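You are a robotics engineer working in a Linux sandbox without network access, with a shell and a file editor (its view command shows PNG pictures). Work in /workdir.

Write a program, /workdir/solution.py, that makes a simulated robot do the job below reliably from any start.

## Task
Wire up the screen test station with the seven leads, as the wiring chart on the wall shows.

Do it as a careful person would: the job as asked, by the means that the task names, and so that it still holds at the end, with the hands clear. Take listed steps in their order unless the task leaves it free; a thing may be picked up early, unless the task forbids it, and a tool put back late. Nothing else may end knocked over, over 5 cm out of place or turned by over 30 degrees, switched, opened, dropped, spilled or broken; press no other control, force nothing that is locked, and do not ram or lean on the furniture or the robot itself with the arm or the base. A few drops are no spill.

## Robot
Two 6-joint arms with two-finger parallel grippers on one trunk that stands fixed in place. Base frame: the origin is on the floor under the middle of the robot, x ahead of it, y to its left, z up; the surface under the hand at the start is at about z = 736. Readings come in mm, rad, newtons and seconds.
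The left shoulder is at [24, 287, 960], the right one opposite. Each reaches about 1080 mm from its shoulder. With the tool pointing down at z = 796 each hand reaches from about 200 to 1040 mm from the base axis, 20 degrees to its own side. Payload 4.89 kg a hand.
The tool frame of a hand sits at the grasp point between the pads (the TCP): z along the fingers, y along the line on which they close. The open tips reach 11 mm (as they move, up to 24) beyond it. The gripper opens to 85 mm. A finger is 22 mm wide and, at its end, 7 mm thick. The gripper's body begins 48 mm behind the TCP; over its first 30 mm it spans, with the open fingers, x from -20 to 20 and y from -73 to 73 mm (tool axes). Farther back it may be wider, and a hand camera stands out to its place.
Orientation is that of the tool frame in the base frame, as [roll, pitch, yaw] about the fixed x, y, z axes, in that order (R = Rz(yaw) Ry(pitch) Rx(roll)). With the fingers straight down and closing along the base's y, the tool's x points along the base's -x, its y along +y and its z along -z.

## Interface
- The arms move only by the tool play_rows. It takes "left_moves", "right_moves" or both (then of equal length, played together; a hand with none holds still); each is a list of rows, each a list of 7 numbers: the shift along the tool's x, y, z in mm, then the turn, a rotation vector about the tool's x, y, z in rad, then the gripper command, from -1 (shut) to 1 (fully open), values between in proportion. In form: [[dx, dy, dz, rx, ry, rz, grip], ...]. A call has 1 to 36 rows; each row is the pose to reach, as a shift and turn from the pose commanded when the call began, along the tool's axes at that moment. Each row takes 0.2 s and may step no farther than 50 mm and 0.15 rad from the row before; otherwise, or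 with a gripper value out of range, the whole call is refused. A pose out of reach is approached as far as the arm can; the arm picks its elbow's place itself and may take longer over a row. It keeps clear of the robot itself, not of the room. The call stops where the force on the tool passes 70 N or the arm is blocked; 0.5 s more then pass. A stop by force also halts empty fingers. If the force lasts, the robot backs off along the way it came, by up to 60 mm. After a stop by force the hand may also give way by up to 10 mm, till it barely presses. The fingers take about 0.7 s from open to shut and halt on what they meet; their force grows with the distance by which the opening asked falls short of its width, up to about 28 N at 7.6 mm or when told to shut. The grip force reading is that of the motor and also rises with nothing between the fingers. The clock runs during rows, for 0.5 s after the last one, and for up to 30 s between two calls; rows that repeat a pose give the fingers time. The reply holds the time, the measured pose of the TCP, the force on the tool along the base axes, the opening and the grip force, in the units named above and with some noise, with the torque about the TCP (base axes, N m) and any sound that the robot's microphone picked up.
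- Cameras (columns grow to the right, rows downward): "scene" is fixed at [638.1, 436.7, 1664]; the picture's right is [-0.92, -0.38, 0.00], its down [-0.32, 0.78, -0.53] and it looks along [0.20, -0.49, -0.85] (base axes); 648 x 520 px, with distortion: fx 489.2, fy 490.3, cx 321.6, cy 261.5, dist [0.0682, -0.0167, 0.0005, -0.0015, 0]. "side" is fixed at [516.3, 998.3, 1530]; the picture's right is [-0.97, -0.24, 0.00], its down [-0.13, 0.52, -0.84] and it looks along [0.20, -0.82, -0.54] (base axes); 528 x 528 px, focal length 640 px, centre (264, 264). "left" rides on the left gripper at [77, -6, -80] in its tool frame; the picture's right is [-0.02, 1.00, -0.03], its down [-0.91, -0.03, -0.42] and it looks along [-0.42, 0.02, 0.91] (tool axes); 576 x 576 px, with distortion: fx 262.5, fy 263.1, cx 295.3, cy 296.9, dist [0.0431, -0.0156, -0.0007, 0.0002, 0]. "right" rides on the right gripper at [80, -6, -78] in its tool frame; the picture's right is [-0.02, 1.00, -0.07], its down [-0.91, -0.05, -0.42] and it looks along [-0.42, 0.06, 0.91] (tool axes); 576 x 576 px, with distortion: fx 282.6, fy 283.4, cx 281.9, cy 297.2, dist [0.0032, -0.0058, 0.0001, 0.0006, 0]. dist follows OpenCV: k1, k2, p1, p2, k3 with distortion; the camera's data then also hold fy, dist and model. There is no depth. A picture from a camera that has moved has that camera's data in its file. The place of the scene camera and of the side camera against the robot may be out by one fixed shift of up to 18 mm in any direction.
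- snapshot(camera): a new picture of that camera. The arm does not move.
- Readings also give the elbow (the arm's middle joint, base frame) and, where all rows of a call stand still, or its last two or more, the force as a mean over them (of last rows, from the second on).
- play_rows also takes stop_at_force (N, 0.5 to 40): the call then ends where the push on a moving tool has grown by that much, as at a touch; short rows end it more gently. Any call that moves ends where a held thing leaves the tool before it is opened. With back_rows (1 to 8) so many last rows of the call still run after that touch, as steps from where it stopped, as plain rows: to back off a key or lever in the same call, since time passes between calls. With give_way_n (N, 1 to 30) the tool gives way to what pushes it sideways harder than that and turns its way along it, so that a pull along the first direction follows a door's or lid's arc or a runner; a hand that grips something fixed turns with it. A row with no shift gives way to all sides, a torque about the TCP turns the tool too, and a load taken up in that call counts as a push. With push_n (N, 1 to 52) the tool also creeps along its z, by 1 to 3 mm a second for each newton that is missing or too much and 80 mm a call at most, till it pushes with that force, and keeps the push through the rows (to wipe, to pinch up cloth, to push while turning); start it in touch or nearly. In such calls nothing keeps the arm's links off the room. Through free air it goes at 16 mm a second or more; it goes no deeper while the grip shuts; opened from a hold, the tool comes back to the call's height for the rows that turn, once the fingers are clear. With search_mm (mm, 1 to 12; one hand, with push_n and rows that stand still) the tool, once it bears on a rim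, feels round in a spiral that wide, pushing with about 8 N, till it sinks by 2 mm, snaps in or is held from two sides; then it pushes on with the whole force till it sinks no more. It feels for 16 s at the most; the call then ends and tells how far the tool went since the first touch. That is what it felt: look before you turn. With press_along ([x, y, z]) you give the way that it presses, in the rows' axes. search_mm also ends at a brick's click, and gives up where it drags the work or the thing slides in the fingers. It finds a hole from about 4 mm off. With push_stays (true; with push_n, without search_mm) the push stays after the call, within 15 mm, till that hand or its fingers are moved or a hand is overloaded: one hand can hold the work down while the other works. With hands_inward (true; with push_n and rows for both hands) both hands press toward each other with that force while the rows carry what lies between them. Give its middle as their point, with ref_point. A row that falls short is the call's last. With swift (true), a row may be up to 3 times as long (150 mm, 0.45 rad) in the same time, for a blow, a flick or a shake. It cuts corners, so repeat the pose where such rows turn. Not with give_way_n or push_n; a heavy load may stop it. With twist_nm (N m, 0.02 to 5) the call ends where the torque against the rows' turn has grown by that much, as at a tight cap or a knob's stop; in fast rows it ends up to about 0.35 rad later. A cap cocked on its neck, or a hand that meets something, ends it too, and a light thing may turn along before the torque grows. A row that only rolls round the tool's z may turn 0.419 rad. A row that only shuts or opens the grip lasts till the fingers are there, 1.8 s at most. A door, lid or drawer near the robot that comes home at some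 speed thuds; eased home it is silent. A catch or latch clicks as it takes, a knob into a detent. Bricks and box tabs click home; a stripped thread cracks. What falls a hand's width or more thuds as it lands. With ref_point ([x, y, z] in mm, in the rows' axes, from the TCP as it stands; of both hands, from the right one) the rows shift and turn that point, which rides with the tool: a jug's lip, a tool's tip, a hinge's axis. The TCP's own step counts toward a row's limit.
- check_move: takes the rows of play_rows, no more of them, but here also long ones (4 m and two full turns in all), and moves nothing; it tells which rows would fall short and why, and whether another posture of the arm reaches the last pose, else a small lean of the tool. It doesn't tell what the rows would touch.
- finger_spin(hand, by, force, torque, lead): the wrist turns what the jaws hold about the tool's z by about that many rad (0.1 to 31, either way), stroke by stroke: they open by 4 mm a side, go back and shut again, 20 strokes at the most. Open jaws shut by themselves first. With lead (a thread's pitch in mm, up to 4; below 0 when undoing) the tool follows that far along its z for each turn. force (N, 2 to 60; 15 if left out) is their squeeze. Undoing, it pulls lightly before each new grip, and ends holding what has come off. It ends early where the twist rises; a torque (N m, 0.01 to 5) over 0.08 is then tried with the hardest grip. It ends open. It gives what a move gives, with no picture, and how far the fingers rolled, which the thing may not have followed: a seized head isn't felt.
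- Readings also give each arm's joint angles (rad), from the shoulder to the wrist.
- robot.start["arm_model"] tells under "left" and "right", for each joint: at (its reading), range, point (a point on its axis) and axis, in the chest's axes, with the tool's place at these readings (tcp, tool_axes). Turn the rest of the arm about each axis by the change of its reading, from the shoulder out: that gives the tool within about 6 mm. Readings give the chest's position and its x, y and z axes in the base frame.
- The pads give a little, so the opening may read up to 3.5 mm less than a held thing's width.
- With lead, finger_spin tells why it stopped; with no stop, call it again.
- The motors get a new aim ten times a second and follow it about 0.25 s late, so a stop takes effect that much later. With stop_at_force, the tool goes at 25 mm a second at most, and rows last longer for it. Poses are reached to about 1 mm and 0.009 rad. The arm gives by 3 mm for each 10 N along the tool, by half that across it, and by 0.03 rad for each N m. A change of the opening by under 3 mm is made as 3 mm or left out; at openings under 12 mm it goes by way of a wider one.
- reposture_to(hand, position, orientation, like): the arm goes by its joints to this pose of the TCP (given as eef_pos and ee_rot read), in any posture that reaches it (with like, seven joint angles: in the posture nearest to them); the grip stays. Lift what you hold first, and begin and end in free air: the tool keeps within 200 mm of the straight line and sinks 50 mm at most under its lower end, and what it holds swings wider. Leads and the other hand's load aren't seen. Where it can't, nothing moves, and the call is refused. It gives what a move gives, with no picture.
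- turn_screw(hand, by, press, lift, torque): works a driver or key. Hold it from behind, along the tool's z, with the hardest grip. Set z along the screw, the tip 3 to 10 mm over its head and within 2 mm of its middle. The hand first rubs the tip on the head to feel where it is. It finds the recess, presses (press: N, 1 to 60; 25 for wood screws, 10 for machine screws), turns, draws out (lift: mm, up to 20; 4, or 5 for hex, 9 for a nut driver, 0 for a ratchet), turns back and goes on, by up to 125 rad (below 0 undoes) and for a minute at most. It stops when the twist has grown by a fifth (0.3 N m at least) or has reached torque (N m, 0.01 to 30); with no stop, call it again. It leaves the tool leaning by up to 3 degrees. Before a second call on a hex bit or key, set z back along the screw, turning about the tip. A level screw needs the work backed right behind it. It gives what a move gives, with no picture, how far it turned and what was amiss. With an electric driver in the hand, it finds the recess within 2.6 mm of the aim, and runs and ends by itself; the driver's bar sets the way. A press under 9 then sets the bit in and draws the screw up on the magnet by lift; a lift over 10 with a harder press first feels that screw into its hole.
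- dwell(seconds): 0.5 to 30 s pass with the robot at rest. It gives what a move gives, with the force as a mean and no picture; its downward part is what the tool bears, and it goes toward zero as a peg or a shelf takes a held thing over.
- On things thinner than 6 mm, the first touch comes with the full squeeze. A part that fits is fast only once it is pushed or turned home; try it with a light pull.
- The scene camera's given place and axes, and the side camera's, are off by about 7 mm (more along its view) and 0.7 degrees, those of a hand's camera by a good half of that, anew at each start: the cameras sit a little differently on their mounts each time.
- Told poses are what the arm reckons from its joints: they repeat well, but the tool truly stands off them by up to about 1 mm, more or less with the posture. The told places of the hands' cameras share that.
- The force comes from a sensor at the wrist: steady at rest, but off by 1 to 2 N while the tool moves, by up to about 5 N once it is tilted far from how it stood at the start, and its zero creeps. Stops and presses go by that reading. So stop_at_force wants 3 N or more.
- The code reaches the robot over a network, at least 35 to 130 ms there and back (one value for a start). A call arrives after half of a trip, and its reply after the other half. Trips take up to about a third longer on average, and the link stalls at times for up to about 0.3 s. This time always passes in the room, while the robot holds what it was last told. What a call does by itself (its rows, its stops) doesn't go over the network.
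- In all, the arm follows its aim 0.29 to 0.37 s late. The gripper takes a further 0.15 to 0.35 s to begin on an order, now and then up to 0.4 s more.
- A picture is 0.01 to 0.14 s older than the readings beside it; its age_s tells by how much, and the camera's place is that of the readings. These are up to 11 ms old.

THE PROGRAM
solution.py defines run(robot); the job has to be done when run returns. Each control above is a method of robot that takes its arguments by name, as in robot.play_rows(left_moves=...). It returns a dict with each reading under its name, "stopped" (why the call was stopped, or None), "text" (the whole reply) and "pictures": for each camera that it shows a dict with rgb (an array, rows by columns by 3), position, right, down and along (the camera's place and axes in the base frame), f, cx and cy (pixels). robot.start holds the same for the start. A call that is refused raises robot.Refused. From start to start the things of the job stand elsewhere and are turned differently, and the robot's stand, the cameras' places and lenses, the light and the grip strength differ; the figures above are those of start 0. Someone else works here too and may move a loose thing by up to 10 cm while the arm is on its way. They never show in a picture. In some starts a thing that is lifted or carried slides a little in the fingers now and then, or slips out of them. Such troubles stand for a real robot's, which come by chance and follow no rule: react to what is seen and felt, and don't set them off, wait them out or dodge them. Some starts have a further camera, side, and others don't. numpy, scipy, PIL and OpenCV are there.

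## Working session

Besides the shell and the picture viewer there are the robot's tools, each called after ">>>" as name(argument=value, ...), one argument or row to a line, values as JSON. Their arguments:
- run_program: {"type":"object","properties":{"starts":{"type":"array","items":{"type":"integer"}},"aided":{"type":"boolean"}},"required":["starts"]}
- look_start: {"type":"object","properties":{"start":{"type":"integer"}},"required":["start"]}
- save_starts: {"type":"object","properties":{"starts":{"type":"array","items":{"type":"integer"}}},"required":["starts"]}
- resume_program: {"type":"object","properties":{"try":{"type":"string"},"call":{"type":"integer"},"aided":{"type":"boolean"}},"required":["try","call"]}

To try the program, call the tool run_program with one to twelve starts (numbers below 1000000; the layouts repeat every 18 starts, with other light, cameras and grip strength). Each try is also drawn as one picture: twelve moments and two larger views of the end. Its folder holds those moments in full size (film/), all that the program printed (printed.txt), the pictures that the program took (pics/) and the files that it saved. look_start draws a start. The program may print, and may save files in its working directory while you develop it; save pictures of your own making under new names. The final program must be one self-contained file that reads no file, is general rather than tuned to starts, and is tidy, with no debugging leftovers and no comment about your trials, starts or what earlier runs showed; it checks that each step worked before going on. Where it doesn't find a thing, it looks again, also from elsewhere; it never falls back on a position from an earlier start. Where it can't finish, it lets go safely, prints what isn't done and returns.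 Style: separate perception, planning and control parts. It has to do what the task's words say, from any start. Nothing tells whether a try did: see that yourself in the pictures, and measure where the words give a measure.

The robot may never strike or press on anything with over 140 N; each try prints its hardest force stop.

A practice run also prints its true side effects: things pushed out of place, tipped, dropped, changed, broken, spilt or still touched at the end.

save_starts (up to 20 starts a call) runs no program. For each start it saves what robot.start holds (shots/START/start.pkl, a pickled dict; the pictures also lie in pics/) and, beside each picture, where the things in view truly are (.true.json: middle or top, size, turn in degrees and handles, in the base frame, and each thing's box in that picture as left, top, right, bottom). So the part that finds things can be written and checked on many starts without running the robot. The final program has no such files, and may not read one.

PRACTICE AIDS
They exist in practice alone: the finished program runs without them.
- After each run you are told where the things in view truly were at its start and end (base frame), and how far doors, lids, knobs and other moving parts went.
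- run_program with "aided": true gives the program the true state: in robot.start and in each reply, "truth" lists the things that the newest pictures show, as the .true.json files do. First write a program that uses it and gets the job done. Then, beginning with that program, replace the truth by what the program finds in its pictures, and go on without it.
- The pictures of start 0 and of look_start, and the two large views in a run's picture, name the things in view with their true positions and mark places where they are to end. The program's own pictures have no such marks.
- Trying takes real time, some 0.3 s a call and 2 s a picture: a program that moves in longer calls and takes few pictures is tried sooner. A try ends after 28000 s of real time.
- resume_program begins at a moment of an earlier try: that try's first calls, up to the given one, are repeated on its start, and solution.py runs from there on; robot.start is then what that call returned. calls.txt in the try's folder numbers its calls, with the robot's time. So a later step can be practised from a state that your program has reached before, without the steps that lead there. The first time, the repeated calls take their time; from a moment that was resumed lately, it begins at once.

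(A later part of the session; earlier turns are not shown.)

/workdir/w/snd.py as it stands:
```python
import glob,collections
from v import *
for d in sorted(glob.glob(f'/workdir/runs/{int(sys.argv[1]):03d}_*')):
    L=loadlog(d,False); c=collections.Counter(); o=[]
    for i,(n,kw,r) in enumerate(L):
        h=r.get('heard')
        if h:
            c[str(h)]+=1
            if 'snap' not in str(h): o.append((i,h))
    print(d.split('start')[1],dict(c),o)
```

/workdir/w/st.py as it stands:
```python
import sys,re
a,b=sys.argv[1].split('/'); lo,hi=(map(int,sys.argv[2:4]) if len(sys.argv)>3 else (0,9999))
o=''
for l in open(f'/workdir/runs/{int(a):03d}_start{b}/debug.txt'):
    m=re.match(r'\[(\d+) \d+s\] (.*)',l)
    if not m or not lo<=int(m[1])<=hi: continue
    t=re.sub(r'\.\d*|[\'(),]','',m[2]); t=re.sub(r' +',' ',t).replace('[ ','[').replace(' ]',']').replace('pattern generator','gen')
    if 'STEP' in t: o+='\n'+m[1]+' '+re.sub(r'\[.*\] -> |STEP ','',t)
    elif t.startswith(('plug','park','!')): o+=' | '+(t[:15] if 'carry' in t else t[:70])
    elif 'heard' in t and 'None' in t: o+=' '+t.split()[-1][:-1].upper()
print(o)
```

>>> run_program(
  starts=[18,19,20,31,32,33,36,37,38,39,44,49],
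)

```text
start 18: the program ran to its end; ended at 1496 s after 990 calls; force stops 0; side effects: none; picture: runs/020_start18/film.png
truly, at the start (base frame, mm): blue video lead middle [684.0, 284.0, 739.0]; blue plug middle [809.0, 279.0, 742.0], turned -95.0 degrees; blue plug middle [801.0, 254.0, 742.0], turned -94.0 degrees; red power lead middle [625.0, 155.0, 739.0]; red plug middle [728.0, 182.0, 742.0], turned -81.0 degrees; red plug middle [755.0, 101.0, 742.0], turned -121.0 degrees; yellow touch lead middle [658.0, 74.0, 739.0]; yellow plug middle [786.0, 45.0, 741.0], turned -113.0 degrees; yellow plug middle [760.0, 18.0, 741.0], turned -107.0 degrees; blue video lead middle [636.0, 1.0, 739.0]; blue plug middle [776.0, -26.0, 742.0], turned -103.0 degrees; blue plug middle [718.0, -64.0, 742.0], turned -105.0 degrees; red power lead middle [577.0, -153.0, 739.0]; red plug middle [702.0, -127.0, 742.0], turned -81.0 degrees; red plug middle [694.0, -153.0, 742.0], turned -73.0 degrees; green meter lead middle [610.0, -232.0, 740.0]
truly, at the end (base frame, mm): blue video lead middle [714.0, 130.0, 755.0]; blue plug middle [834.0, 212.0, 775.0], turned -94.0 degrees; blue plug middle [823.0, 52.0, 775.0], turned -94.0 degrees; red power lead middle [722.0, 142.0, 755.0]; red plug middle [837.0, 253.0, 775.0], turned -93.0 degrees; red plug middle [820.0, 13.0, 775.0], turned -95.0 degrees; yellow touch lead middle [708.0, 131.0, 754.0]; yellow plug middle [831.0, 172.0, 775.0], turned -94.0 degrees; yellow plug middle [825.0, 91.0, 775.0], turned -94.0 degrees; blue video lead middle [696.0, -162.0, 753.0]; blue plug middle [814.0, -66.0, 775.0], turned -94.0 degrees; blue plug middle [801.0, -266.0, 775.0], turned -94.0 degrees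; red power lead middle [711.0, -157.0, 759.0]; red plug middle [817.0, -27.0, 775.0], turned -94.0 degrees; red plug middle [798.0, -307.0, 775.0], turned -95.0 degrees; green meter lead middle [717.0, -257.0, 761.0]
[990] ! steps 20
[990] All seven leads are plugged in as the chart shows.
real 1953 cpu 122

start 19: the program ran to its end; ended at 1717 s after 1133 calls; force stops 0; side effects: none; picture: runs/020_start19/film.png
truly, at the start (base frame, mm): blue video lead middle [659.0, 208.0, 752.0]; blue plug middle [763.0, 281.0, 755.0], turned -53.0 degrees; blue plug middle [781.0, 214.0, 755.0], turned -84.0 degrees; red power lead middle [640.0, 58.0, 753.0]; red plug middle [748.0, 127.0, 755.0], turned -66.0 degrees; red plug middle [759.0, 79.0, 755.0], turned -68.0 degrees; yellow touch lead middle [617.0, 37.0, 753.0]; yellow plug middle [733.0, 22.0, 755.0], turned -116.0 degrees; yellow plug middle [734.0, -21.0, 754.0], turned -106.0 degrees; blue video lead middle [626.0, -97.0, 752.0]; blue plug middle [746.0, -85.0, 755.0], turned -105.0 degrees; blue plug middle [745.0, -114.0, 755.0], turned -76.0 degrees; red power lead middle [605.0, -204.0, 752.0]; red plug middle [703.0, -172.0, 755.0], turned -107.0 degrees; red plug middle [744.0, -241.0, 755.0], turned -107.0 degrees; green meter lead middle [575.0, -287.0, 753.0]
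truly, at the end (base frame, mm): blue video lead middle [725.0, 119.0, 766.0]; blue plug middle [847.0, 189.0, 787.0], turned -95.0 degrees; blue plug middle [833.0, 29.0, 787.0], turned -97.0 degrees; red power lead middle [734.0, 118.0, 771.0]; red plug middle [851.0, 229.0, 787.0], turned -94.0 degrees; red plug middle [830.0, -11.0, 788.0], turned -96.0 degrees; yellow touch lead middle [721.0, 125.0, 768.0]; yellow plug middle [843.0, 149.0, 787.0], turned -96.0 degrees; yellow plug middle [837.0, 67.0, 787.0], turned -95.0 degrees; blue video lead middle [703.0, -178.0, 766.0]; blue plug middle [823.0, -89.0, 787.0], turned -94.0 degrees; blue plug middle [806.0, -289.0, 787.0], turned -95.0 degrees; red power lead middle [719.0, -173.0, 771.0]; red plug middle [827.0, -50.0, 787.0], turned -94.0 degrees; red plug middle [803.0, -329.0, 787.0], turned -96.0 degrees; green meter lead middle [699.0, -278.0, 768.0]
[1133] ! steps 25
[1133] All seven leads are plugged in as the chart shows.
real 2218 cpu 166

start 20: the program ran to its end; ended at 1879 s after 1213 calls; force stops 0; side effects: none; picture: runs/020_start20/film.png
truly, at the start (base frame, mm): blue video lead middle [580.0, 300.0, 751.0]; blue plug middle [675.0, 395.0, 754.0], turned -42.0 degrees; blue plug middle [676.0, 341.0, 754.0], turned -36.0 degrees; red power lead middle [700.0, 184.0, 754.0]; red plug middle [801.0, 250.0, 754.0], turned -93.0 degrees; red plug middle [824.0, 196.0, 754.0], turned -71.0 degrees; yellow touch lead middle [630.0, 181.0, 752.0]; yellow plug middle [725.0, 77.0, 754.0], turned -169.0 degrees; yellow plug middle [640.0, 72.0, 753.0], turned -144.0 degrees; blue video lead middle [609.0, -14.0, 752.0]; blue plug middle [730.0, 14.0, 754.0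], turned -88.0 degrees; blue plug middle [731.0, -32.0, 754.0], turned -88.0 degrees; red power lead middle [543.0, -55.0, 754.0]; red plug middle [667.0, -76.0, 755.0], turned -123.0 degrees; red plug middle [642.0, -123.0, 754.0], turned -89.0 degrees; green meter lead middle [676.0, -152.0, 751.0]
truly, at the end (base frame, mm): blue video lead middle [700.0, 218.0, 766.0]; blue plug middle [814.0, 285.0, 786.0], turned -90.0 degrees; blue plug middle [813.0, 123.0, 786.0], turned -91.0 degrees; red power lead middle [707.0, 202.0, 770.0]; red plug middle [814.0, 325.0, 786.0], turned -89.0 degrees; red plug middle [813.0, 84.0, 786.0], turned -91.0 degrees; yellow touch lead middle [703.0, 167.0, 772.0]; yellow plug middle [813.0, 245.0, 786.0], turned -90.0 degrees; yellow plug middle [813.0, 161.0, 786.0], turned -90.0 degrees; blue video lead middle [716.0, -63.0, 769.0]; blue plug middle [812.0, 7.0, 786.0], turned -92.0 degrees; blue plug middle [810.0, -194.0, 786.0], turned -91.0 degrees; red power lead middle [716.0, -107.0, 766.0]; red plug middle [812.0, 45.0, 786.0], turned -90.0 degrees; red plug middle [810.0, -234.0, 786.0], turned -92.0 degrees; green meter lead middle [722.0, -191.0, 769.0]
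[1213] ! steps 29
[1213] All seven leads are plugged in as the chart shows.
real 2560 cpu 178

start 31: the program ran to its end; ended at 5077 s after 2871 calls; force stops 0; side effects: pressed on wallx- with the arm or base; picture: runs/020_start31/film.png
truly, at the start (base frame, mm): blue video lead middle [636.0, 187.0, 743.0]; blue plug middle [725.0, 255.0, 746.0], turned -88.0 degrees; blue plug middle [760.0, 229.0, 746.0], turned -59.0 degrees; red power lead middle [624.0, 69.0, 744.0]; red plug middle [742.0, 108.0, 746.0], turned -81.0 degrees; red plug middle [747.0, 64.0, 746.0], turned -83.0 degrees; yellow touch lead middle [596.0, 42.0, 744.0]; yellow plug middle [721.0, 22.0, 746.0], turned -110.0 degrees; yellow plug middle [698.0, -28.0, 745.0], turned -109.0 degrees; blue video lead middle [637.0, -69.0, 743.0]; blue plug middle [754.0, -140.0, 746.0], turned -131.0 degrees; blue plug middle [715.0, -132.0, 746.0], turned -104.0 degrees; red power lead middle [582.0, -148.0, 743.0]; red plug middle [704.0, -170.0, 746.0], turned -111.0 degrees; red plug middle [688.0, -213.0, 746.0], turned -111.0 degrees; green meter lead middle [497.0, -321.0, 745.0]
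truly, at the end (base frame, mm): blue video lead middle [707.0, 131.0, 762.0]; blue plug middle [815.0, 177.0, 778.0], turned -97.0 degrees; blue plug middle [797.0, 15.0, 778.0], turned -96.0 degrees; red power lead middle [701.0, 104.0, 758.0]; red plug middle [820.0, 216.0, 778.0], turned -96.0 degrees; red plug middle [793.0, -23.0, 778.0], turned -97.0 degrees; yellow touch lead middle [701.0, 123.0, 761.0]; yellow plug middle [811.0, 137.0, 779.0], turned -96.0 degrees; yellow plug middle [801.0, 54.0, 778.0], turned -97.0 degrees; blue video lead middle [675.0, -173.0, 757.0]; blue plug middle [784.0, -100.0, 778.0], turned -97.0 degrees; blue plug middle [761.0, -300.0, 777.0], turned -98.0 degrees; red power lead middle [678.0, -182.0, 759.0]; red plug middle [788.0, -62.0, 778.0], turned -96.0 degrees; red plug middle [757.0, -339.0, 778.0], turned -98.0 degrees; green meter lead middle [662.0, -264.0, 758.0]
[2871] Not done: yellow lead B in the pattern generator
real 6781 cpu 504

start 32: the program ran to its end; ended at 1582 s after 1056 calls; force stops 0; side effects: none; picture: runs/020_start32/film.png
truly, at the start (base frame, mm): blue video lead middle [544.0, 233.0, 748.0]; blue plug middle [665.0, 281.0, 751.0], turned -62.0 degrees; blue plug middle [659.0, 216.0, 751.0], turned -59.0 degrees; red power lead middle [646.0, 111.0, 748.0]; red plug middle [780.0, 172.0, 751.0], turned -68.0 degrees; red plug middle [737.0, 116.0, 751.0], turned -77.0 degrees; yellow touch lead middle [623.0, 3.0, 748.0]; yellow plug middle [748.0, 15.0, 750.0], turned -95.0 degrees; yellow plug middle [742.0, -30.0, 750.0], turned -99.0 degrees; blue video lead middle [612.0, -66.0, 748.0]; blue plug middle [730.0, -75.0, 751.0], turned -108.0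 degrees; blue plug middle [730.0, -118.0, 751.0], turned -109.0 degrees; red power lead middle [518.0, -97.0, 749.0]; red plug middle [622.0, -134.0, 752.0], turned -102.0 degrees; red plug middle [646.0, -117.0, 751.0], turned -95.0 degrees; green meter lead middle [619.0, -221.0, 748.0]
truly, at the end (base frame, mm): blue video lead middle [682.0, 139.0, 766.0]; blue plug middle [804.0, 201.0, 785.0], turned -94.0 degrees; blue plug middle [791.0, 42.0, 784.0], turned -95.0 degrees; red power lead middle [693.0, 124.0, 763.0]; red plug middle [808.0, 243.0, 784.0], turned -94.0 degrees; red plug middle [787.0, 3.0, 784.0], turned -96.0 degrees; yellow touch lead middle [679.0, 139.0, 762.0]; yellow plug middle [801.0, 161.0, 784.0], turned -95.0 degrees; yellow plug middle [794.0, 83.0, 784.0], turned -95.0 degrees; blue video lead middle [661.0, -164.0, 761.0]; blue plug middle [780.0, -77.0, 784.0], turned -95.0 degrees; blue plug middle [763.0, -276.0, 784.0], turned -96.0 degrees; red power lead middle [684.0, -164.0, 774.0]; red plug middle [760.0, -317.0, 784.0], turned -96.0 degrees; red plug middle [783.0, -38.0, 784.0], turned 69.0 degrees; green meter lead middle [678.0, -243.0, 768.0]
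[1056] ! steps 23
[1056] All seven leads are plugged in as the chart shows.
real 1981 cpu 152

start 33: the program ran to its end; ended at 1939 s after 1236 calls; force stops 0; side effects: none; picture: runs/020_start33/film.png
truly, at the start (base frame, mm): blue video lead middle [550.0, 232.0, 737.0]; blue plug middle [617.0, 302.0, 740.0], turned -71.0 degrees; blue plug middle [698.0, 256.0, 740.0], turned -81.0 degrees; red power lead middle [647.0, 194.0, 737.0]; red plug middle [765.0, 250.0, 740.0], turned -73.0 degrees; red plug middle [769.0, 152.0, 740.0], turned -103.0 degrees; yellow touch lead middle [607.0, 100.0, 737.0]; yellow plug middle [748.0, 104.0, 739.0], turned -101.0 degrees; yellow plug middle [703.0, 79.0, 739.0], turned -74.0 degrees; blue video lead middle [667.0, 20.0, 737.0]; blue plug middle [792.0, 62.0, 740.0], turned -75.0 degrees; blue plug middle [782.0, -35.0, 740.0], turned -109.0 degrees; red power lead middle [617.0, -116.0, 738.0]; red plug middle [726.0, -54.0, 740.0], turned -70.0 degrees; red plug middle [739.0, -98.0, 740.0], turned -71.0 degrees; green meter lead middle [634.0, -232.0, 738.0]
truly, at the end (base frame, mm): blue video lead middle [685.0, 209.0, 754.0]; blue plug middle [797.0, 296.0, 772.0], turned -87.0 degrees; blue plug middle [804.0, 134.0, 772.0], turned -88.0 degrees; red power lead middle [695.0, 212.0, 752.0]; red plug middle [795.0, 336.0, 772.0], turned -86.0 degrees; red plug middle [806.0, 96.0, 772.0], turned -88.0 degrees; yellow touch lead middle [684.0, 206.0, 753.0]; yellow plug middle [799.0, 257.0, 772.0], turned -88.0 degrees; yellow plug middle [802.0, 173.0, 772.0], turned -87.0 degrees; blue video lead middle [727.0, -65.0, 759.0]; blue plug middle [809.0, 18.0, 772.0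], turned -87.0 degrees; blue plug middle [818.0, -183.0, 772.0], turned -88.0 degrees; red power lead middle [744.0, -68.0, 758.0]; red plug middle [807.0, 57.0, 772.0], turned -88.0 degrees; red plug middle [820.0, -222.0, 773.0], turned -88.0 degrees; green meter lead middle [755.0, -133.0, 762.0]
[1236] ! steps 26
[1236] All seven leads are plugged in as the chart shows.
real 2792 cpu 207

start 36: the program ran to its end; ended at 1604 s after 1013 calls; force stops 0; side effects: none; picture: runs/020_start36/film.png
truly, at the start (base frame, mm): blue video lead middle [684.0, 284.0, 739.0]; blue plug middle [809.0, 279.0, 742.0], turned -95.0 degrees; blue plug middle [801.0, 254.0, 742.0], turned -94.0 degrees; red power lead middle [625.0, 155.0, 739.0]; red plug middle [727.0, 182.0, 742.0], turned -81.0 degrees; red plug middle [755.0, 101.0, 742.0], turned -121.0 degrees; yellow touch lead middle [658.0, 74.0, 739.0]; yellow plug middle [786.0, 45.0, 741.0], turned -113.0 degrees; yellow plug middle [760.0, 19.0, 741.0], turned -107.0 degrees; blue video lead middle [636.0, 1.0, 739.0]; blue plug middle [776.0, -26.0, 742.0], turned -103.0 degrees; blue plug middle [718.0, -64.0, 742.0], turned -105.0 degrees; red power lead middle [577.0, -152.0, 739.0]; red plug middle [702.0, -127.0, 742.0], turned -81.0 degrees; red plug middle [694.0, -153.0, 742.0], turned -73.0 degrees; green meter lead middle [610.0, -232.0, 740.0]
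truly, at the end (base frame, mm): blue video lead middle [714.0, 130.0, 755.0]; blue plug middle [834.0, 212.0, 775.0], turned -94.0 degrees; blue plug middle [823.0, 52.0, 775.0], turned -94.0 degrees; red power lead middle [722.0, 142.0, 755.0]; red plug middle [837.0, 253.0, 775.0], turned -93.0 degrees; red plug middle [820.0, 13.0, 775.0], turned -94.0 degrees; yellow touch lead middle [708.0, 131.0, 754.0]; yellow plug middle [831.0, 172.0, 775.0], turned -94.0 degrees; yellow plug middle [825.0, 91.0, 775.0], turned -94.0 degrees; blue video lead middle [696.0, -162.0, 753.0]; blue plug middle [814.0, -66.0, 775.0], turned -94.0 degrees; blue plug middle [801.0, -266.0, 775.0], turned -94.0 degrees; red power lead middle [709.0, -159.0, 759.0]; red plug middle [817.0, -27.0, 775.0], turned -94.0 degrees; red plug middle [798.0, -306.0, 775.0], turned -95.0 degrees; green meter lead middle [718.0, -257.0, 761.0]
[1013] ! steps 20
[1013] All seven leads are plugged in as the chart shows.
real 2040 cpu 139

start 37: the program ran to its end; ended at 1450 s after 953 calls; force stops 0; side effects: none; picture: runs/020_start37/film.png
truly, at the start (base frame, mm): blue video lead middle [659.0, 208.0, 752.0]; blue plug middle [763.0, 281.0, 755.0], turned -53.0 degrees; blue plug middle [781.0, 214.0, 755.0], turned -84.0 degrees; red power lead middle [640.0, 58.0, 753.0]; red plug middle [748.0, 127.0, 755.0], turned -66.0 degrees; red plug middle [759.0, 79.0, 755.0], turned -68.0 degrees; yellow touch lead middle [617.0, 37.0, 753.0]; yellow plug middle [733.0, 22.0, 755.0], turned -116.0 degrees; yellow plug middle [734.0, -21.0, 754.0], turned -106.0 degrees; blue video lead middle [626.0, -97.0, 752.0]; blue plug middle [746.0, -85.0, 755.0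], turned -105.0 degrees; blue plug middle [745.0, -114.0, 755.0], turned -76.0 degrees; red power lead middle [605.0, -204.0, 752.0]; red plug middle [703.0, -172.0, 755.0], turned -107.0 degrees; red plug middle [744.0, -241.0, 755.0], turned -107.0 degrees; green meter lead middle [575.0, -287.0, 753.0]
truly, at the end (base frame, mm): blue video lead middle [725.0, 121.0, 769.0]; blue plug middle [847.0, 189.0, 787.0], turned -95.0 degrees; blue plug middle [833.0, 28.0, 787.0], turned -95.0 degrees; red power lead middle [734.0, 121.0, 771.0]; red plug middle [851.0, 229.0, 787.0], turned -94.0 degrees; red plug middle [830.0, -11.0, 787.0], turned -95.0 degrees; yellow touch lead middle [720.0, 119.0, 769.0]; yellow plug middle [844.0, 149.0, 787.0], turned -95.0 degrees; yellow plug middle [837.0, 67.0, 788.0], turned -95.0 degrees; blue video lead middle [703.0, -179.0, 767.0]; blue plug middle [823.0, -89.0, 787.0], turned -95.0 degrees; blue plug middle [806.0, -289.0, 787.0], turned -95.0 degrees; red power lead middle [720.0, -175.0, 774.0]; red plug middle [827.0, -50.0, 787.0], turned -95.0 degrees; red plug middle [803.0, -329.0, 787.0], turned -95.0 degrees; green meter lead middle [699.0, -284.0, 769.0]
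[953] ! steps 20
[953] All seven leads are plugged in as the chart shows.
real 1995 cpu 118

start 38: the program ran to its end; ended at 1555 s after 1022 calls; force stops 0; side effects: none; picture: runs/020_start38/film.png
truly, at the start (base frame, mm): blue video lead middle [580.0, 300.0, 751.0]; blue plug middle [675.0, 395.0, 754.0], turned -42.0 degrees; blue plug middle [676.0, 341.0, 754.0], turned -36.0 degrees; red power lead middle [700.0, 184.0, 754.0]; red plug middle [801.0, 250.0, 754.0], turned -93.0 degrees; red plug middle [824.0, 196.0, 754.0], turned -71.0 degrees; yellow touch lead middle [630.0, 181.0, 752.0]; yellow plug middle [725.0, 77.0, 754.0], turned -169.0 degrees; yellow plug middle [640.0, 72.0, 753.0], turned -144.0 degrees; blue video lead middle [609.0, -14.0, 752.0]; blue plug middle [730.0, 14.0, 754.0], turned -88.0 degrees; blue plug middle [731.0, -32.0, 754.0], turned -88.0 degrees; red power lead middle [543.0, -55.0, 754.0]; red plug middle [667.0, -76.0, 755.0], turned -123.0 degrees; red plug middle [642.0, -123.0, 754.0], turned -89.0 degrees; green meter lead middle [676.0, -152.0, 751.0]
truly, at the end (base frame, mm): blue video lead middle [707.0, 233.0, 770.0]; blue plug middle [814.0, 285.0, 786.0], turned -91.0 degrees; blue plug middle [813.0, 123.0, 786.0], turned -91.0 degrees; red power lead middle [707.0, 199.0, 770.0]; red plug middle [814.0, 325.0, 786.0], turned -90.0 degrees; red plug middle [813.0, 84.0, 786.0], turned -91.0 degrees; yellow touch lead middle [695.0, 197.0, 769.0]; yellow plug middle [813.0, 245.0, 786.0], turned -90.0 degrees; yellow plug middle [813.0, 161.0, 787.0], turned -90.0 degrees; blue video lead middle [718.0, -60.0, 769.0]; blue plug middle [812.0, 6.0, 786.0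], turned -90.0 degrees; blue plug middle [810.0, -194.0, 786.0], turned -91.0 degrees; red power lead middle [719.0, -107.0, 768.0]; red plug middle [812.0, 45.0, 786.0], turned -90.0 degrees; red plug middle [810.0, -234.0, 786.0], turned -91.0 degrees; green meter lead middle [724.0, -190.0, 770.0]
[1022] ! steps 21
[1022] All seven leads are plugged in as the chart shows.
real 2033 cpu 130

start 39: the program ran to its end; ended at 2109 s after 1354 calls; force stops 0; side effects: none; picture: runs/020_start39/film.png
truly, at the start (base frame, mm): blue video lead middle [692.0, 251.0, 738.0]; blue plug middle [756.0, 341.0, 738.0], turned -33.0 degrees; blue plug middle [825.0, 292.0, 738.0], turned -75.0 degrees; red power lead middle [638.0, 227.0, 735.0]; red plug middle [758.0, 192.0, 739.0], turned -117.0 degrees; red plug middle [737.0, 151.0, 739.0], turned -117.0 degrees; yellow touch lead middle [715.0, 115.0, 735.0]; yellow plug middle [832.0, 133.0, 738.0], turned -98.0 degrees; yellow plug middle [841.0, 75.0, 738.0], turned -101.0 degrees; blue video lead middle [711.0, 37.0, 735.0]; blue plug middle [841.0, 14.0, 738.0], turned -124.0 degrees; blue plug middle [811.0, -19.0, 738.0], turned -102.0 degrees; red power lead middle [669.0, -95.0, 736.0]; red plug middle [793.0, -77.0, 739.0], turned -93.0 degrees; red plug middle [791.0, -122.0, 739.0], turned -95.0 degrees; green meter lead middle [682.0, -137.0, 736.0]
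truly, at the end (base frame, mm): blue video lead middle [741.0, 200.0, 753.0]; blue plug middle [852.0, 283.0, 772.0], turned -86.0 degrees; blue plug middle [863.0, 125.0, 772.0], turned -86.0 degrees; red power lead middle [750.0, 196.0, 753.0]; red plug middle [848.0, 324.0, 772.0], turned -84.0 degrees; red plug middle [867.0, 84.0, 772.0], turned -86.0 degrees; yellow touch lead middle [737.0, 201.0, 751.0]; yellow plug middle [855.0, 242.0, 772.0], turned -86.0 degrees; yellow plug middle [860.0, 165.0, 772.0], turned -86.0 degrees; blue video lead middle [768.0, -105.0, 749.0]; blue plug middle [872.0, 3.0, 772.0], turned -86.0 degrees; blue plug middle [887.0, -195.0, 772.0], turned -86.0 degrees; red power lead middle [782.0, -99.0, 751.0]; red plug middle [870.0, 44.0, 772.0], turned -85.0 degrees; red plug middle [891.0, -237.0, 772.0], turned -86.0 degrees; green meter lead middle [782.0, -193.0, 751.0]
[1354] ! steps 31
[1354] All seven leads are plugged in as the chart shows.
real 2794 cpu 198

start 44: the program ran to its end; ended at 1504 s after 1005 calls; force stops 0; side effects: none; picture: runs/020_start44/film.png
truly, at the start (base frame, mm): blue video lead middle [675.0, 291.0, 746.0]; blue plug middle [792.0, 365.0, 748.0], turned -43.0 degrees; blue plug middle [746.0, 353.0, 748.0], turned -37.0 degrees; red power lead middle [615.0, 230.0, 746.0]; red plug middle [734.0, 205.0, 749.0], turned -112.0 degrees; red plug middle [729.0, 181.0, 749.0], turned -105.0 degrees; yellow touch lead middle [610.0, 152.0, 745.0]; yellow plug middle [739.0, 117.0, 748.0], turned -100.0 degrees; yellow plug middle [699.0, 85.0, 748.0], turned -110.0 degrees; blue video lead middle [640.0, 10.0, 746.0]; blue plug middle [761.0, 32.0, 748.0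], turned -89.0 degrees; blue plug middle [764.0, -14.0, 748.0], turned -86.0 degrees; red power lead middle [566.0, -30.0, 745.0]; red plug middle [689.0, -10.0, 749.0], turned -93.0 degrees; red plug middle [688.0, -59.0, 749.0], turned -92.0 degrees; green meter lead middle [502.0, -178.0, 745.0]
truly, at the end (base frame, mm): blue video lead middle [709.0, 207.0, 765.0]; blue plug middle [811.0, 117.0, 781.0], turned -92.0 degrees; blue plug middle [811.0, 277.0, 781.0], turned -88.0 degrees; red power lead middle [705.0, 196.0, 765.0]; red plug middle [812.0, 318.0, 781.0], turned -90.0 degrees; red plug middle [811.0, 77.0, 781.0], turned -90.0 degrees; yellow touch lead middle [692.0, 190.0, 761.0]; yellow plug middle [812.0, 237.0, 781.0], turned -90.0 degrees; yellow plug middle [811.0, 155.0, 781.0], turned -89.0 degrees; blue video lead middle [700.0, -100.0, 761.0]; blue plug middle [811.0, -1.0, 781.0], turned -90.0 degrees; blue plug middle [810.0, -203.0, 781.0], turned -88.0 degrees; red power lead middle [712.0, -104.0, 766.0]; red plug middle [811.0, 37.0, 781.0], turned -89.0 degrees; red plug middle [811.0, -242.0, 781.0], turned -91.0 degrees; green meter lead middle [703.0, -197.0, 761.0]
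[1005] ! steps 23
[1005] All seven leads are plugged in as the chart shows.
real 1922 cpu 136

start 49: the program ran to its end; ended at 1717 s after 1122 calls; force stops 0; side effects: none; picture: runs/020_start49/film.png
truly, at the start (base frame, mm): blue video lead middle [636.0, 187.0, 743.0]; blue plug middle [725.0, 255.0, 746.0], turned -88.0 degrees; blue plug middle [760.0, 229.0, 746.0], turned -59.0 degrees; red power lead middle [624.0, 69.0, 744.0]; red plug middle [742.0, 108.0, 746.0], turned -81.0 degrees; red plug middle [747.0, 64.0, 746.0], turned -83.0 degrees; yellow touch lead middle [596.0, 42.0, 744.0]; yellow plug middle [721.0, 22.0, 746.0], turned -110.0 degrees; yellow plug middle [698.0, -28.0, 745.0], turned -109.0 degrees; blue video lead middle [637.0, -69.0, 743.0]; blue plug middle [754.0, -140.0, 746.0], turned -131.0 degrees; blue plug middle [715.0, -132.0, 746.0], turned -104.0 degrees; red power lead middle [582.0, -148.0, 743.0]; red plug middle [704.0, -170.0, 746.0], turned -111.0 degrees; red plug middle [688.0, -213.0, 746.0], turned -111.0 degrees; green meter lead middle [497.0, -321.0, 745.0]
truly, at the end (base frame, mm): blue video lead middle [706.0, 136.0, 760.0]; blue plug middle [815.0, 177.0, 778.0], turned -97.0 degrees; blue plug middle [797.0, 15.0, 778.0], turned -97.0 degrees; red power lead middle [701.0, 103.0, 758.0]; red plug middle [820.0, 216.0, 778.0], turned -96.0 degrees; red plug middle [793.0, -23.0, 778.0], turned -97.0 degrees; yellow touch lead middle [698.0, 119.0, 762.0]; yellow plug middle [811.0, 137.0, 778.0], turned -96.0 degrees; yellow plug middle [801.0, 54.0, 778.0], turned -97.0 degrees; blue video lead middle [665.0, -175.0, 755.0]; blue plug middle [784.0, -100.0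, 778.0], turned -96.0 degrees; blue plug middle [761.0, -299.0, 778.0], turned -99.0 degrees; red power lead middle [680.0, -185.0, 760.0]; red plug middle [788.0, -62.0, 778.0], turned -95.0 degrees; red plug middle [757.0, -339.0, 778.0], turned -97.0 degrees; green meter lead middle [670.0, -259.0, 759.0]
[1122] ! steps 25
[1122] All seven leads are plugged in as the chart shows.
real 2252 cpu 148
```

```bash
cd /workdir/w && ls ../runs | tail -40 | tr '\n' ' '; python3 snd.py 20 | cut -c1-200; python3 st.py 20/31 | cut -c1-230
```

```text
010_start12 010_start13 010_start2 010_start4 010_start6 010_start7 010_start8 010_start9 011_start11 012_start9 013_start10 014_start4 015_start11 015_start14 015_start15 016_start11 017_start16 017_start17 017_start21 017_start22 017_start23 017_start24 017_start25 017_start26 017_start27 017_start28 017_start29 017_start30 020_start18 020_start19 020_start20 020_start31 020_start32 020_start33 020_start36 020_start37 020_start38 020_start39 020_start44 020_start49 18 {'snap': 14} []
19 {'snap': 14} []
20 {'snap': 14} []
31 {'snap': 13} []
32 {'snap': 14} []
33 {'snap': 14} []
36 {'snap': 14} []
37 {'snap': 14} []
38 {'snap': 14} []
39 {'snap': 14} []
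44 {'snap': 14} []
49 {'snap': 14} []

86 red A driver A left | plug [-78 164 6] [9 0 0] 0 hold -3 True 0 None
134 red A gen right | plug [-61 113 6] [0 0 0] 0 hold -3 True 0 None
181 blue A gen left | plug [-73 287 5] [30 1 2] 0 hold -3 True 0 [0 20 -12]
230 blue A driver A left | plug [-112 304 6] [30 1 3] 0 hold -3 True 0 None
276 yellow A driver A left | plug [-72 10 6] [-51 2 -0] 0 hold -51 False 9 [0 -20 -8]
294 yellow A gen left | plug [-99 10 6] [-33 3 -0] 0 hold -10 True 2 [0 -20 -12]
343 yellow A driver A left | plug [-78 15 6] [-54 1 -3] 0 hold -3 True 0 None
389 blue B driver B right | plug [-78 -76 6] [-12 4 5] 0 hold -10 True 2 [0 -20 -14]
439 blue B gen right | plug [-52 -78 6] [8 0 0] 0 hold -3 True 0 None
486 green meter light meter right | plug [-159 -259 6] [21 -2 0] 0 hold 5 False 7 None
504 green meter gen right | plug [-182 -193 6] [31 -2 0] 0 hold -3 True 0 None
550 green meter light meter right | plug [-103 -276 7] [-38 -2 0] 0 hold -3 True 5 None | ! no click green [4 -0 0] 21
598 ! press green lead meter in the light meter right | ! stuck [-3 0 1] [0 0 0] 0 | ! pressed True [-0 0 0] 15 6
633 red B gen right | plug [-86 -116 6] [-21 0 0] 0 hold -3 True 0 [0 20 -12]
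685 red B driver B right | plug [-98 -163 6] [-29 1 0] 0 hold -6 True 1 [0 -38 -12]
735 yellow B gen right | plug [-106 -301 4] [-69 0 2] 0 hold -10 True 8 [0 20 -9]
753 yellow B driver B right | plug [-120 -318 6] [-58 -0 10] 0 hold -35 False 8 [0 -20 -9]
771 yellow B gen right | plug [-106 -301 4] [-69 -0 3] 0 hold -27 False 8 [0 20 -7] | park [-100 -92 3] 23 72 45 0
803 yellow B gen right | plug [-89 -116 10] [-14 -24 0] 0 hold -3 True 1 [0 20 -16] | ! missed yellow B -3 21
836 yellow B gen right | plug [-80 -185 9] [-39 -21 -2] 0 hold -6 True 1 [0 -20 -15] | ! missed yellow B -6 22
869 yellow B gen right | plug [-92 -154 10] [-21 -21 5] 0 hold -10 True 3 [0 -20 -14] | ! carry stopped | park [-142 -120 3] 19 28 0 0 | ! caught [2 -1 -1] [633 -161 829]
914 yellow B gen right | plug [-127 -130 9] [-10 -17 -3] 0 hold -3 True 0 [0 -20 -15] | ! missed yellow B -3 22
947 yellow B driver B right | plug [-26 -241 5] [-5 -1 1] 0 hold -35 False 8 [0 24 -9] | park [-90 -184 3] 23 37 0 0
979 yellow B driver B right | plug [-87 -182 6] [3 -1 3] 0 hold -3 True 0 None
1025 yellow B gen right | plug [-117 -121 11] [-26 -22 5] 0 hold -6 True 1 [0 -20 -15] | ! missed yellow B -6 22
1057 yellow B gen right | plug [-104 -89 13] [-11 -26 27] 0 hold 5 False 7 [0 -22 -23] | ! missed yellow B 5 24
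1090 yellow B gen right | plug [-96 -88 12] [-24 -24 0] 0 hold -3 True 4 [0 -20 -16] | ! rough yellow B -3 4 23 | ! carry stopped
1127 yellow B gen right | plug [-87 -73 13] [-15 -26 19] 0 hold 13 False 11 [0 18 -24] | ! rough yellow B 13 11 15 | park [-150 -66 3] 23 41 0 -40 | ! caught [3 -1 0] [652 -70 814]
1169 yellow B gen right | plug [-107 -90 13] [-24 -31 -3] 0 hold -139 False 11 [0 20 -9] | ! rough yellow B -139 11 3 | park [-188 -98 3] 27 29 0 0
1201 yellow B gen right | plug [-151 -114 14] [77 -0 -57] 0 hold -83 False 11 None | ! rough yellow B -83 11 3 | park [-194 -192 3] 23 29 -53 40
1230 yellow B gen right | plug [-185 -165 15] [23 -26 -89] 0 hold -27 False 10 [0 -20 -18] | park [-226 -132 3] 32 51 0 -40
1262 yellow B gen right | plug [-210 -130 14] [63 -25 -85] 0 hold -6 False 6 None | park [-236 -82 3] 43 47 -39 40
1291 yellow B gen right | plug [-229 -81 14] [77 -24 -79] 0 hold -6 False 7 [0 -20 -18] | park [-196 -48 3] 24 33 -52 40
1323 yellow B gen right | plug [-193 -47 14] [65 -24 -78] 0 hold -3 False 6 None | park [-154 -12 3] 23 42 -40 -40
1352 yellow B gen right | plug [-146 -21 14] [47 -24 88] 0 hold 13 False 8 None | park [-102 1 3] 24 37 -23 -40
1381 yellow B gen right | plug [-100 -21 15] [29 -26 75] 0 hold -91 False 12 [0 6 -12] | ! rough yellow B -91 12 3 | park [-140 35 3] 35 67 -5 -40
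1413 yellow B gen right | plug [-135 27 13] [66 -22 -80] 0 hold -6 False 7 None | park [-190 21 3] 41 52 -42 -40
1442 yellow B gen right | plug [-175 12 13] [73 -24 -78] 0 hold -3 False 6 None | park [-228 -10 3] 30 53 -49 40
1471 yellow B gen right | plug [-223 -11 15] [81 -28 -70] 0 hold -6 False 7 [0 -20 -19] | park [-266 -42 3] 25 48 -57 40
1503 yellow B gen right | plug [-255 -43 14] [93 -25 -53] 0 hold -6 False 6 None | park [-294 -84 3] 24 47 -69 40
1532 yellow B gen right | plug [-288 -81 13] [57 -26 -75] 0 hold -3 False 6 None | park [-270 -156 3] 25 38 -32 40
1561 yellow B gen right | plug [-267 -150 14] [40 -25 -79] 0 hold -3 False 6 None | park [-242 -206 3] 24 50 -15 40
1590 yellow B gen right | plug [-242 -201 14] [28 -23 -82] 0 hold -3 False 6 None | park [-204 -242 3] 23 41 -4 -40
1619 yellow B gen right | plug [-200 -241 14] [24 -26 89] 0 hold -3 False 6 None | park [-158 -278 3] 23 29 0 40
1648 yellow B gen right | plug [-159 -268 14] [-0 -23 -87] 0 hold -3 False 6 [0 -20 -19] | park [-196 -310 3] 24 30 0 40 | ! caught [0 -0 0] [557 -380 814] | ! caught [-0 -1 0] [555 -378 812] | ! caught [-0 -0 0] [549 -378 827] | 
1699 yellow B gen right | plug [-162 -255 15] [-7 -25 -81] 0 hold -10 False 9 [0 -20 -17] | park [-118 -164 3] 24 33 0 -40
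1731 yellow B gen right | plug [-119 -171 14] [-7 -25 -72] 0 hold -3 False 6 None | park [-140 -220 3] 12 23 0 40
1760 yellow B gen right | plug [-139 -209 23] [-21 -20 -75] 0 hold -35 False 10 [0 -26 -16] | park [-148 -328 3] 40 45 0 40
1792 yellow B gen right | plug [-143 -315 14] [-72 -26 89] 0 hold -3 False 6 None | park [-102 -350 3] 26 38 47 40 | ! caught [-0 -0 -0] [639 -408 795] | ! caught [-1 -0 0] [626 -408 804] | ! caught [-0 0 0] [604 -408 811]
1833 yellow B gen right | plug [-106 -337 15] [-56 -26 -58] 0 hold -3 False 6 None | park [-144 -378 3] 42 46 31 40 | ! carry stopped | ! caught [-0 -0 -0] [606 -415 776] | ! caught [-0 -0 -0] [585 -418 800] | ! caught [-0 -0 0] [
1881 yellow B gen right | plug [-139 -354 13] [-79 -23 -69] 0 hold -3 False 6 None | park [-98 -400 3] 39 45 54 40 | ! carry stopped | ! caught [-1 -0 -0] [643 -444 777] | ! caught [-0 0 0] [621 -431 806]
1918 yellow B gen right | plug [-131 -320 16] [-70 -30 -73] 0 hold -3 False 6 None | park [-190 -360 3] 61 65 47 -40
1947 yellow B gen right | plug [-194 -348 13] [-91 -20 81] 0 hold -3 False 6 [0 -20 -19] | park [-242 -288 3] 28 28 66 -40
1979 yellow B gen right | plug [-256 -257 12] [-100 -15 -85] 0 hold -3 False 6 None | park [-292 -202 3] 37 56 76 40
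2008 yellow B gen right | plug [-245 -231 13] [-90 -19 -75] 0 hold -3 False 6 None | park [-314 -132 3] 80 97 66 -40
2037 yellow B gen right | plug [-187 -220 9] [-22 -0 -56] 0 hold -6 False 7 [0 -20 -17] | park [-110 -260 3] 14 43 0 40
2069 yellow B gen right | plug [-144 -223 14] [-2 -21 -68] 0 hold -75 False 18 [0 24 -20] | ! rough yellow B -75 18 2 | park [-242 -338 3] 114 116 0 40 | ! caught [-0 -0 0] [495 -365 789] | ! caught [-0 -1 1] [492 -364 789] | ! ca
2120 yellow B gen right | plug [-215 -307 13] [-36 -22 -67] 0 hold -3 False 6 None | park [-292 -292 3] 41 71 11 -40
2149 yellow B gen right | plug [-272 -270 9] [-59 -0 -55] 0 hold -3 False 6 None | park [-318 -246 3] 28 28 35 40
2178 yellow B gen right | plug [-250 -243 9] [-39 -0 -52] 0 hold -3 False 6 None | park [-334 -178 3] 65 68 15 40
2207 yellow B gen right | plug [-257 -182 8] [-59 -0 -37] 0 hold -3 False 6 None | park [-314 -132 3] 42 43 34 40
2236 yellow B gen right | plug [-254 -142 8] [-76 -0 -36] 0 hold -3 False 6 None | park [-176 69 3] 35 47 52 40
2265 yellow B gen right | plug [-165 -52 7] [-82 2 -1] 0 hold -27 False 9 [0 -20 -12] | ! missed yellow B -27 14
2297 yellow B gen right | plug [-162 -38 6] [-99 1 -4] 0 hold -131 False 11 [0 -24 -19] | ! rough yellow B -131 11 2 | park [-226 39 3] 77 80 74 0 | ! carry stopped
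2330 yellow B gen right | plug [-188 -1 7] [-92 -0 -15] 0 hold -3 False 6 None | park [-94 109 3] 19 72 67 0
2359 yellow B gen right | plug [-128 46 10] [-83 -6 -59] 0 hold -3 False 6 [0 -22 -18] | park [-170 75 3] 25 29 59 40
2391 yellow B gen right | plug [-172 49 9] [-55 -0 -72] 0 hold -3 False 6 [0 -20 -17] | park [-224 41 3] 37 44 31 -40
2423 yellow B gen right | plug [-220 18 9] [-47 -1 -69] 0 hold -3 False 6 None | park [-268 7 3] 35 40 23 40
2452 yellow B gen right | plug [-249 -4 9] [-32 -0 -69] 0 hold -3 False 6 None | park [-302 -30 3] 41 48 7 40
2481 yellow B gen right | plug [-276 -36 9] [-21 -0 -70] 0 hold -3 False 6 None | park [-312 -82 3] 43 49 0 -40
2510 yellow B gen right | plug [-308 -85 9] [-8 -0 -69] 0 hold -3 False 6 None | park [-334 -178 3] 79 89 0 40
2539 yellow B gen right | plug [-313 -170 8] [17 -1 -36] 0 hold -3 False 6 None | park [-334 -228 3] 36 47 0 40
2568 yellow B gen right | plug [-316 -211 8] [33 0 -52] 0 hold -3 False 6 None | park [-292 -342 3] 112 112 -8 40 | ! caught [-0 -1 0] [475 -375 781] | ! caught [0 -0 1] [471 -387 797] | ! caught [-0 -1 0] [471 -374 796] | ! caugh
2616 yellow B gen right | plug [-283 -308 8] [63 0 -57] 0 hold -3 False 6 None | park [-262 -384 3] 53 53 -39 40 | ! carry stopped | ! caught [0 -0 1] [491 -403 778] | ! caught [0 -0 0] [491 -403 786] | ! caught [0 -1 1] [497 -402
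2661 yellow B gen right | plug [-260 -336 8] [67 0 -20] 0 hold -6 True 2 None | ! rough yellow B -6 2 17 | park [-214 -404 3] 50 50 -43 40 | ! carry stopped | ! caught [0 -0 0] [527 -421 781] | ! caught [-0 -0 1] [527 -419 780] | 
2706 yellow B gen right | plug [-242 -368 7] [59 -0 -18] 0 hold -6 True 2 None | ! rough yellow B -6 2 17 | park [-168 -424 3] 30 30 -35 0
2735 yellow B gen right | plug [-176 -394 6] [71 0 -7] 0 hold 5 False 7 [0 -20 -11] | park [-118 -426 3] 28 28 -52 0
2771 yellow B gen right | plug [-125 -418 6] [81 -1 -5] 0 hold 5 False 7 [0 -20 -12] | park [-82 -394 3] 36 36 -62 0
2805 yellow B gen right | plug [-87 -395 8] [104 8 -6] 0 hold 5 False 7 [0 -20 -15] | park [-86 -216 3] 0 64 -79 0
2837 yellow B gen right | plug [-88 -192 18] [179 -44 -54] 0 hold -67 False 11 [0 -20 -21] | ! rough yellow B -67 11 3 | park [-106 -256 3] 23 42 -64 40
```

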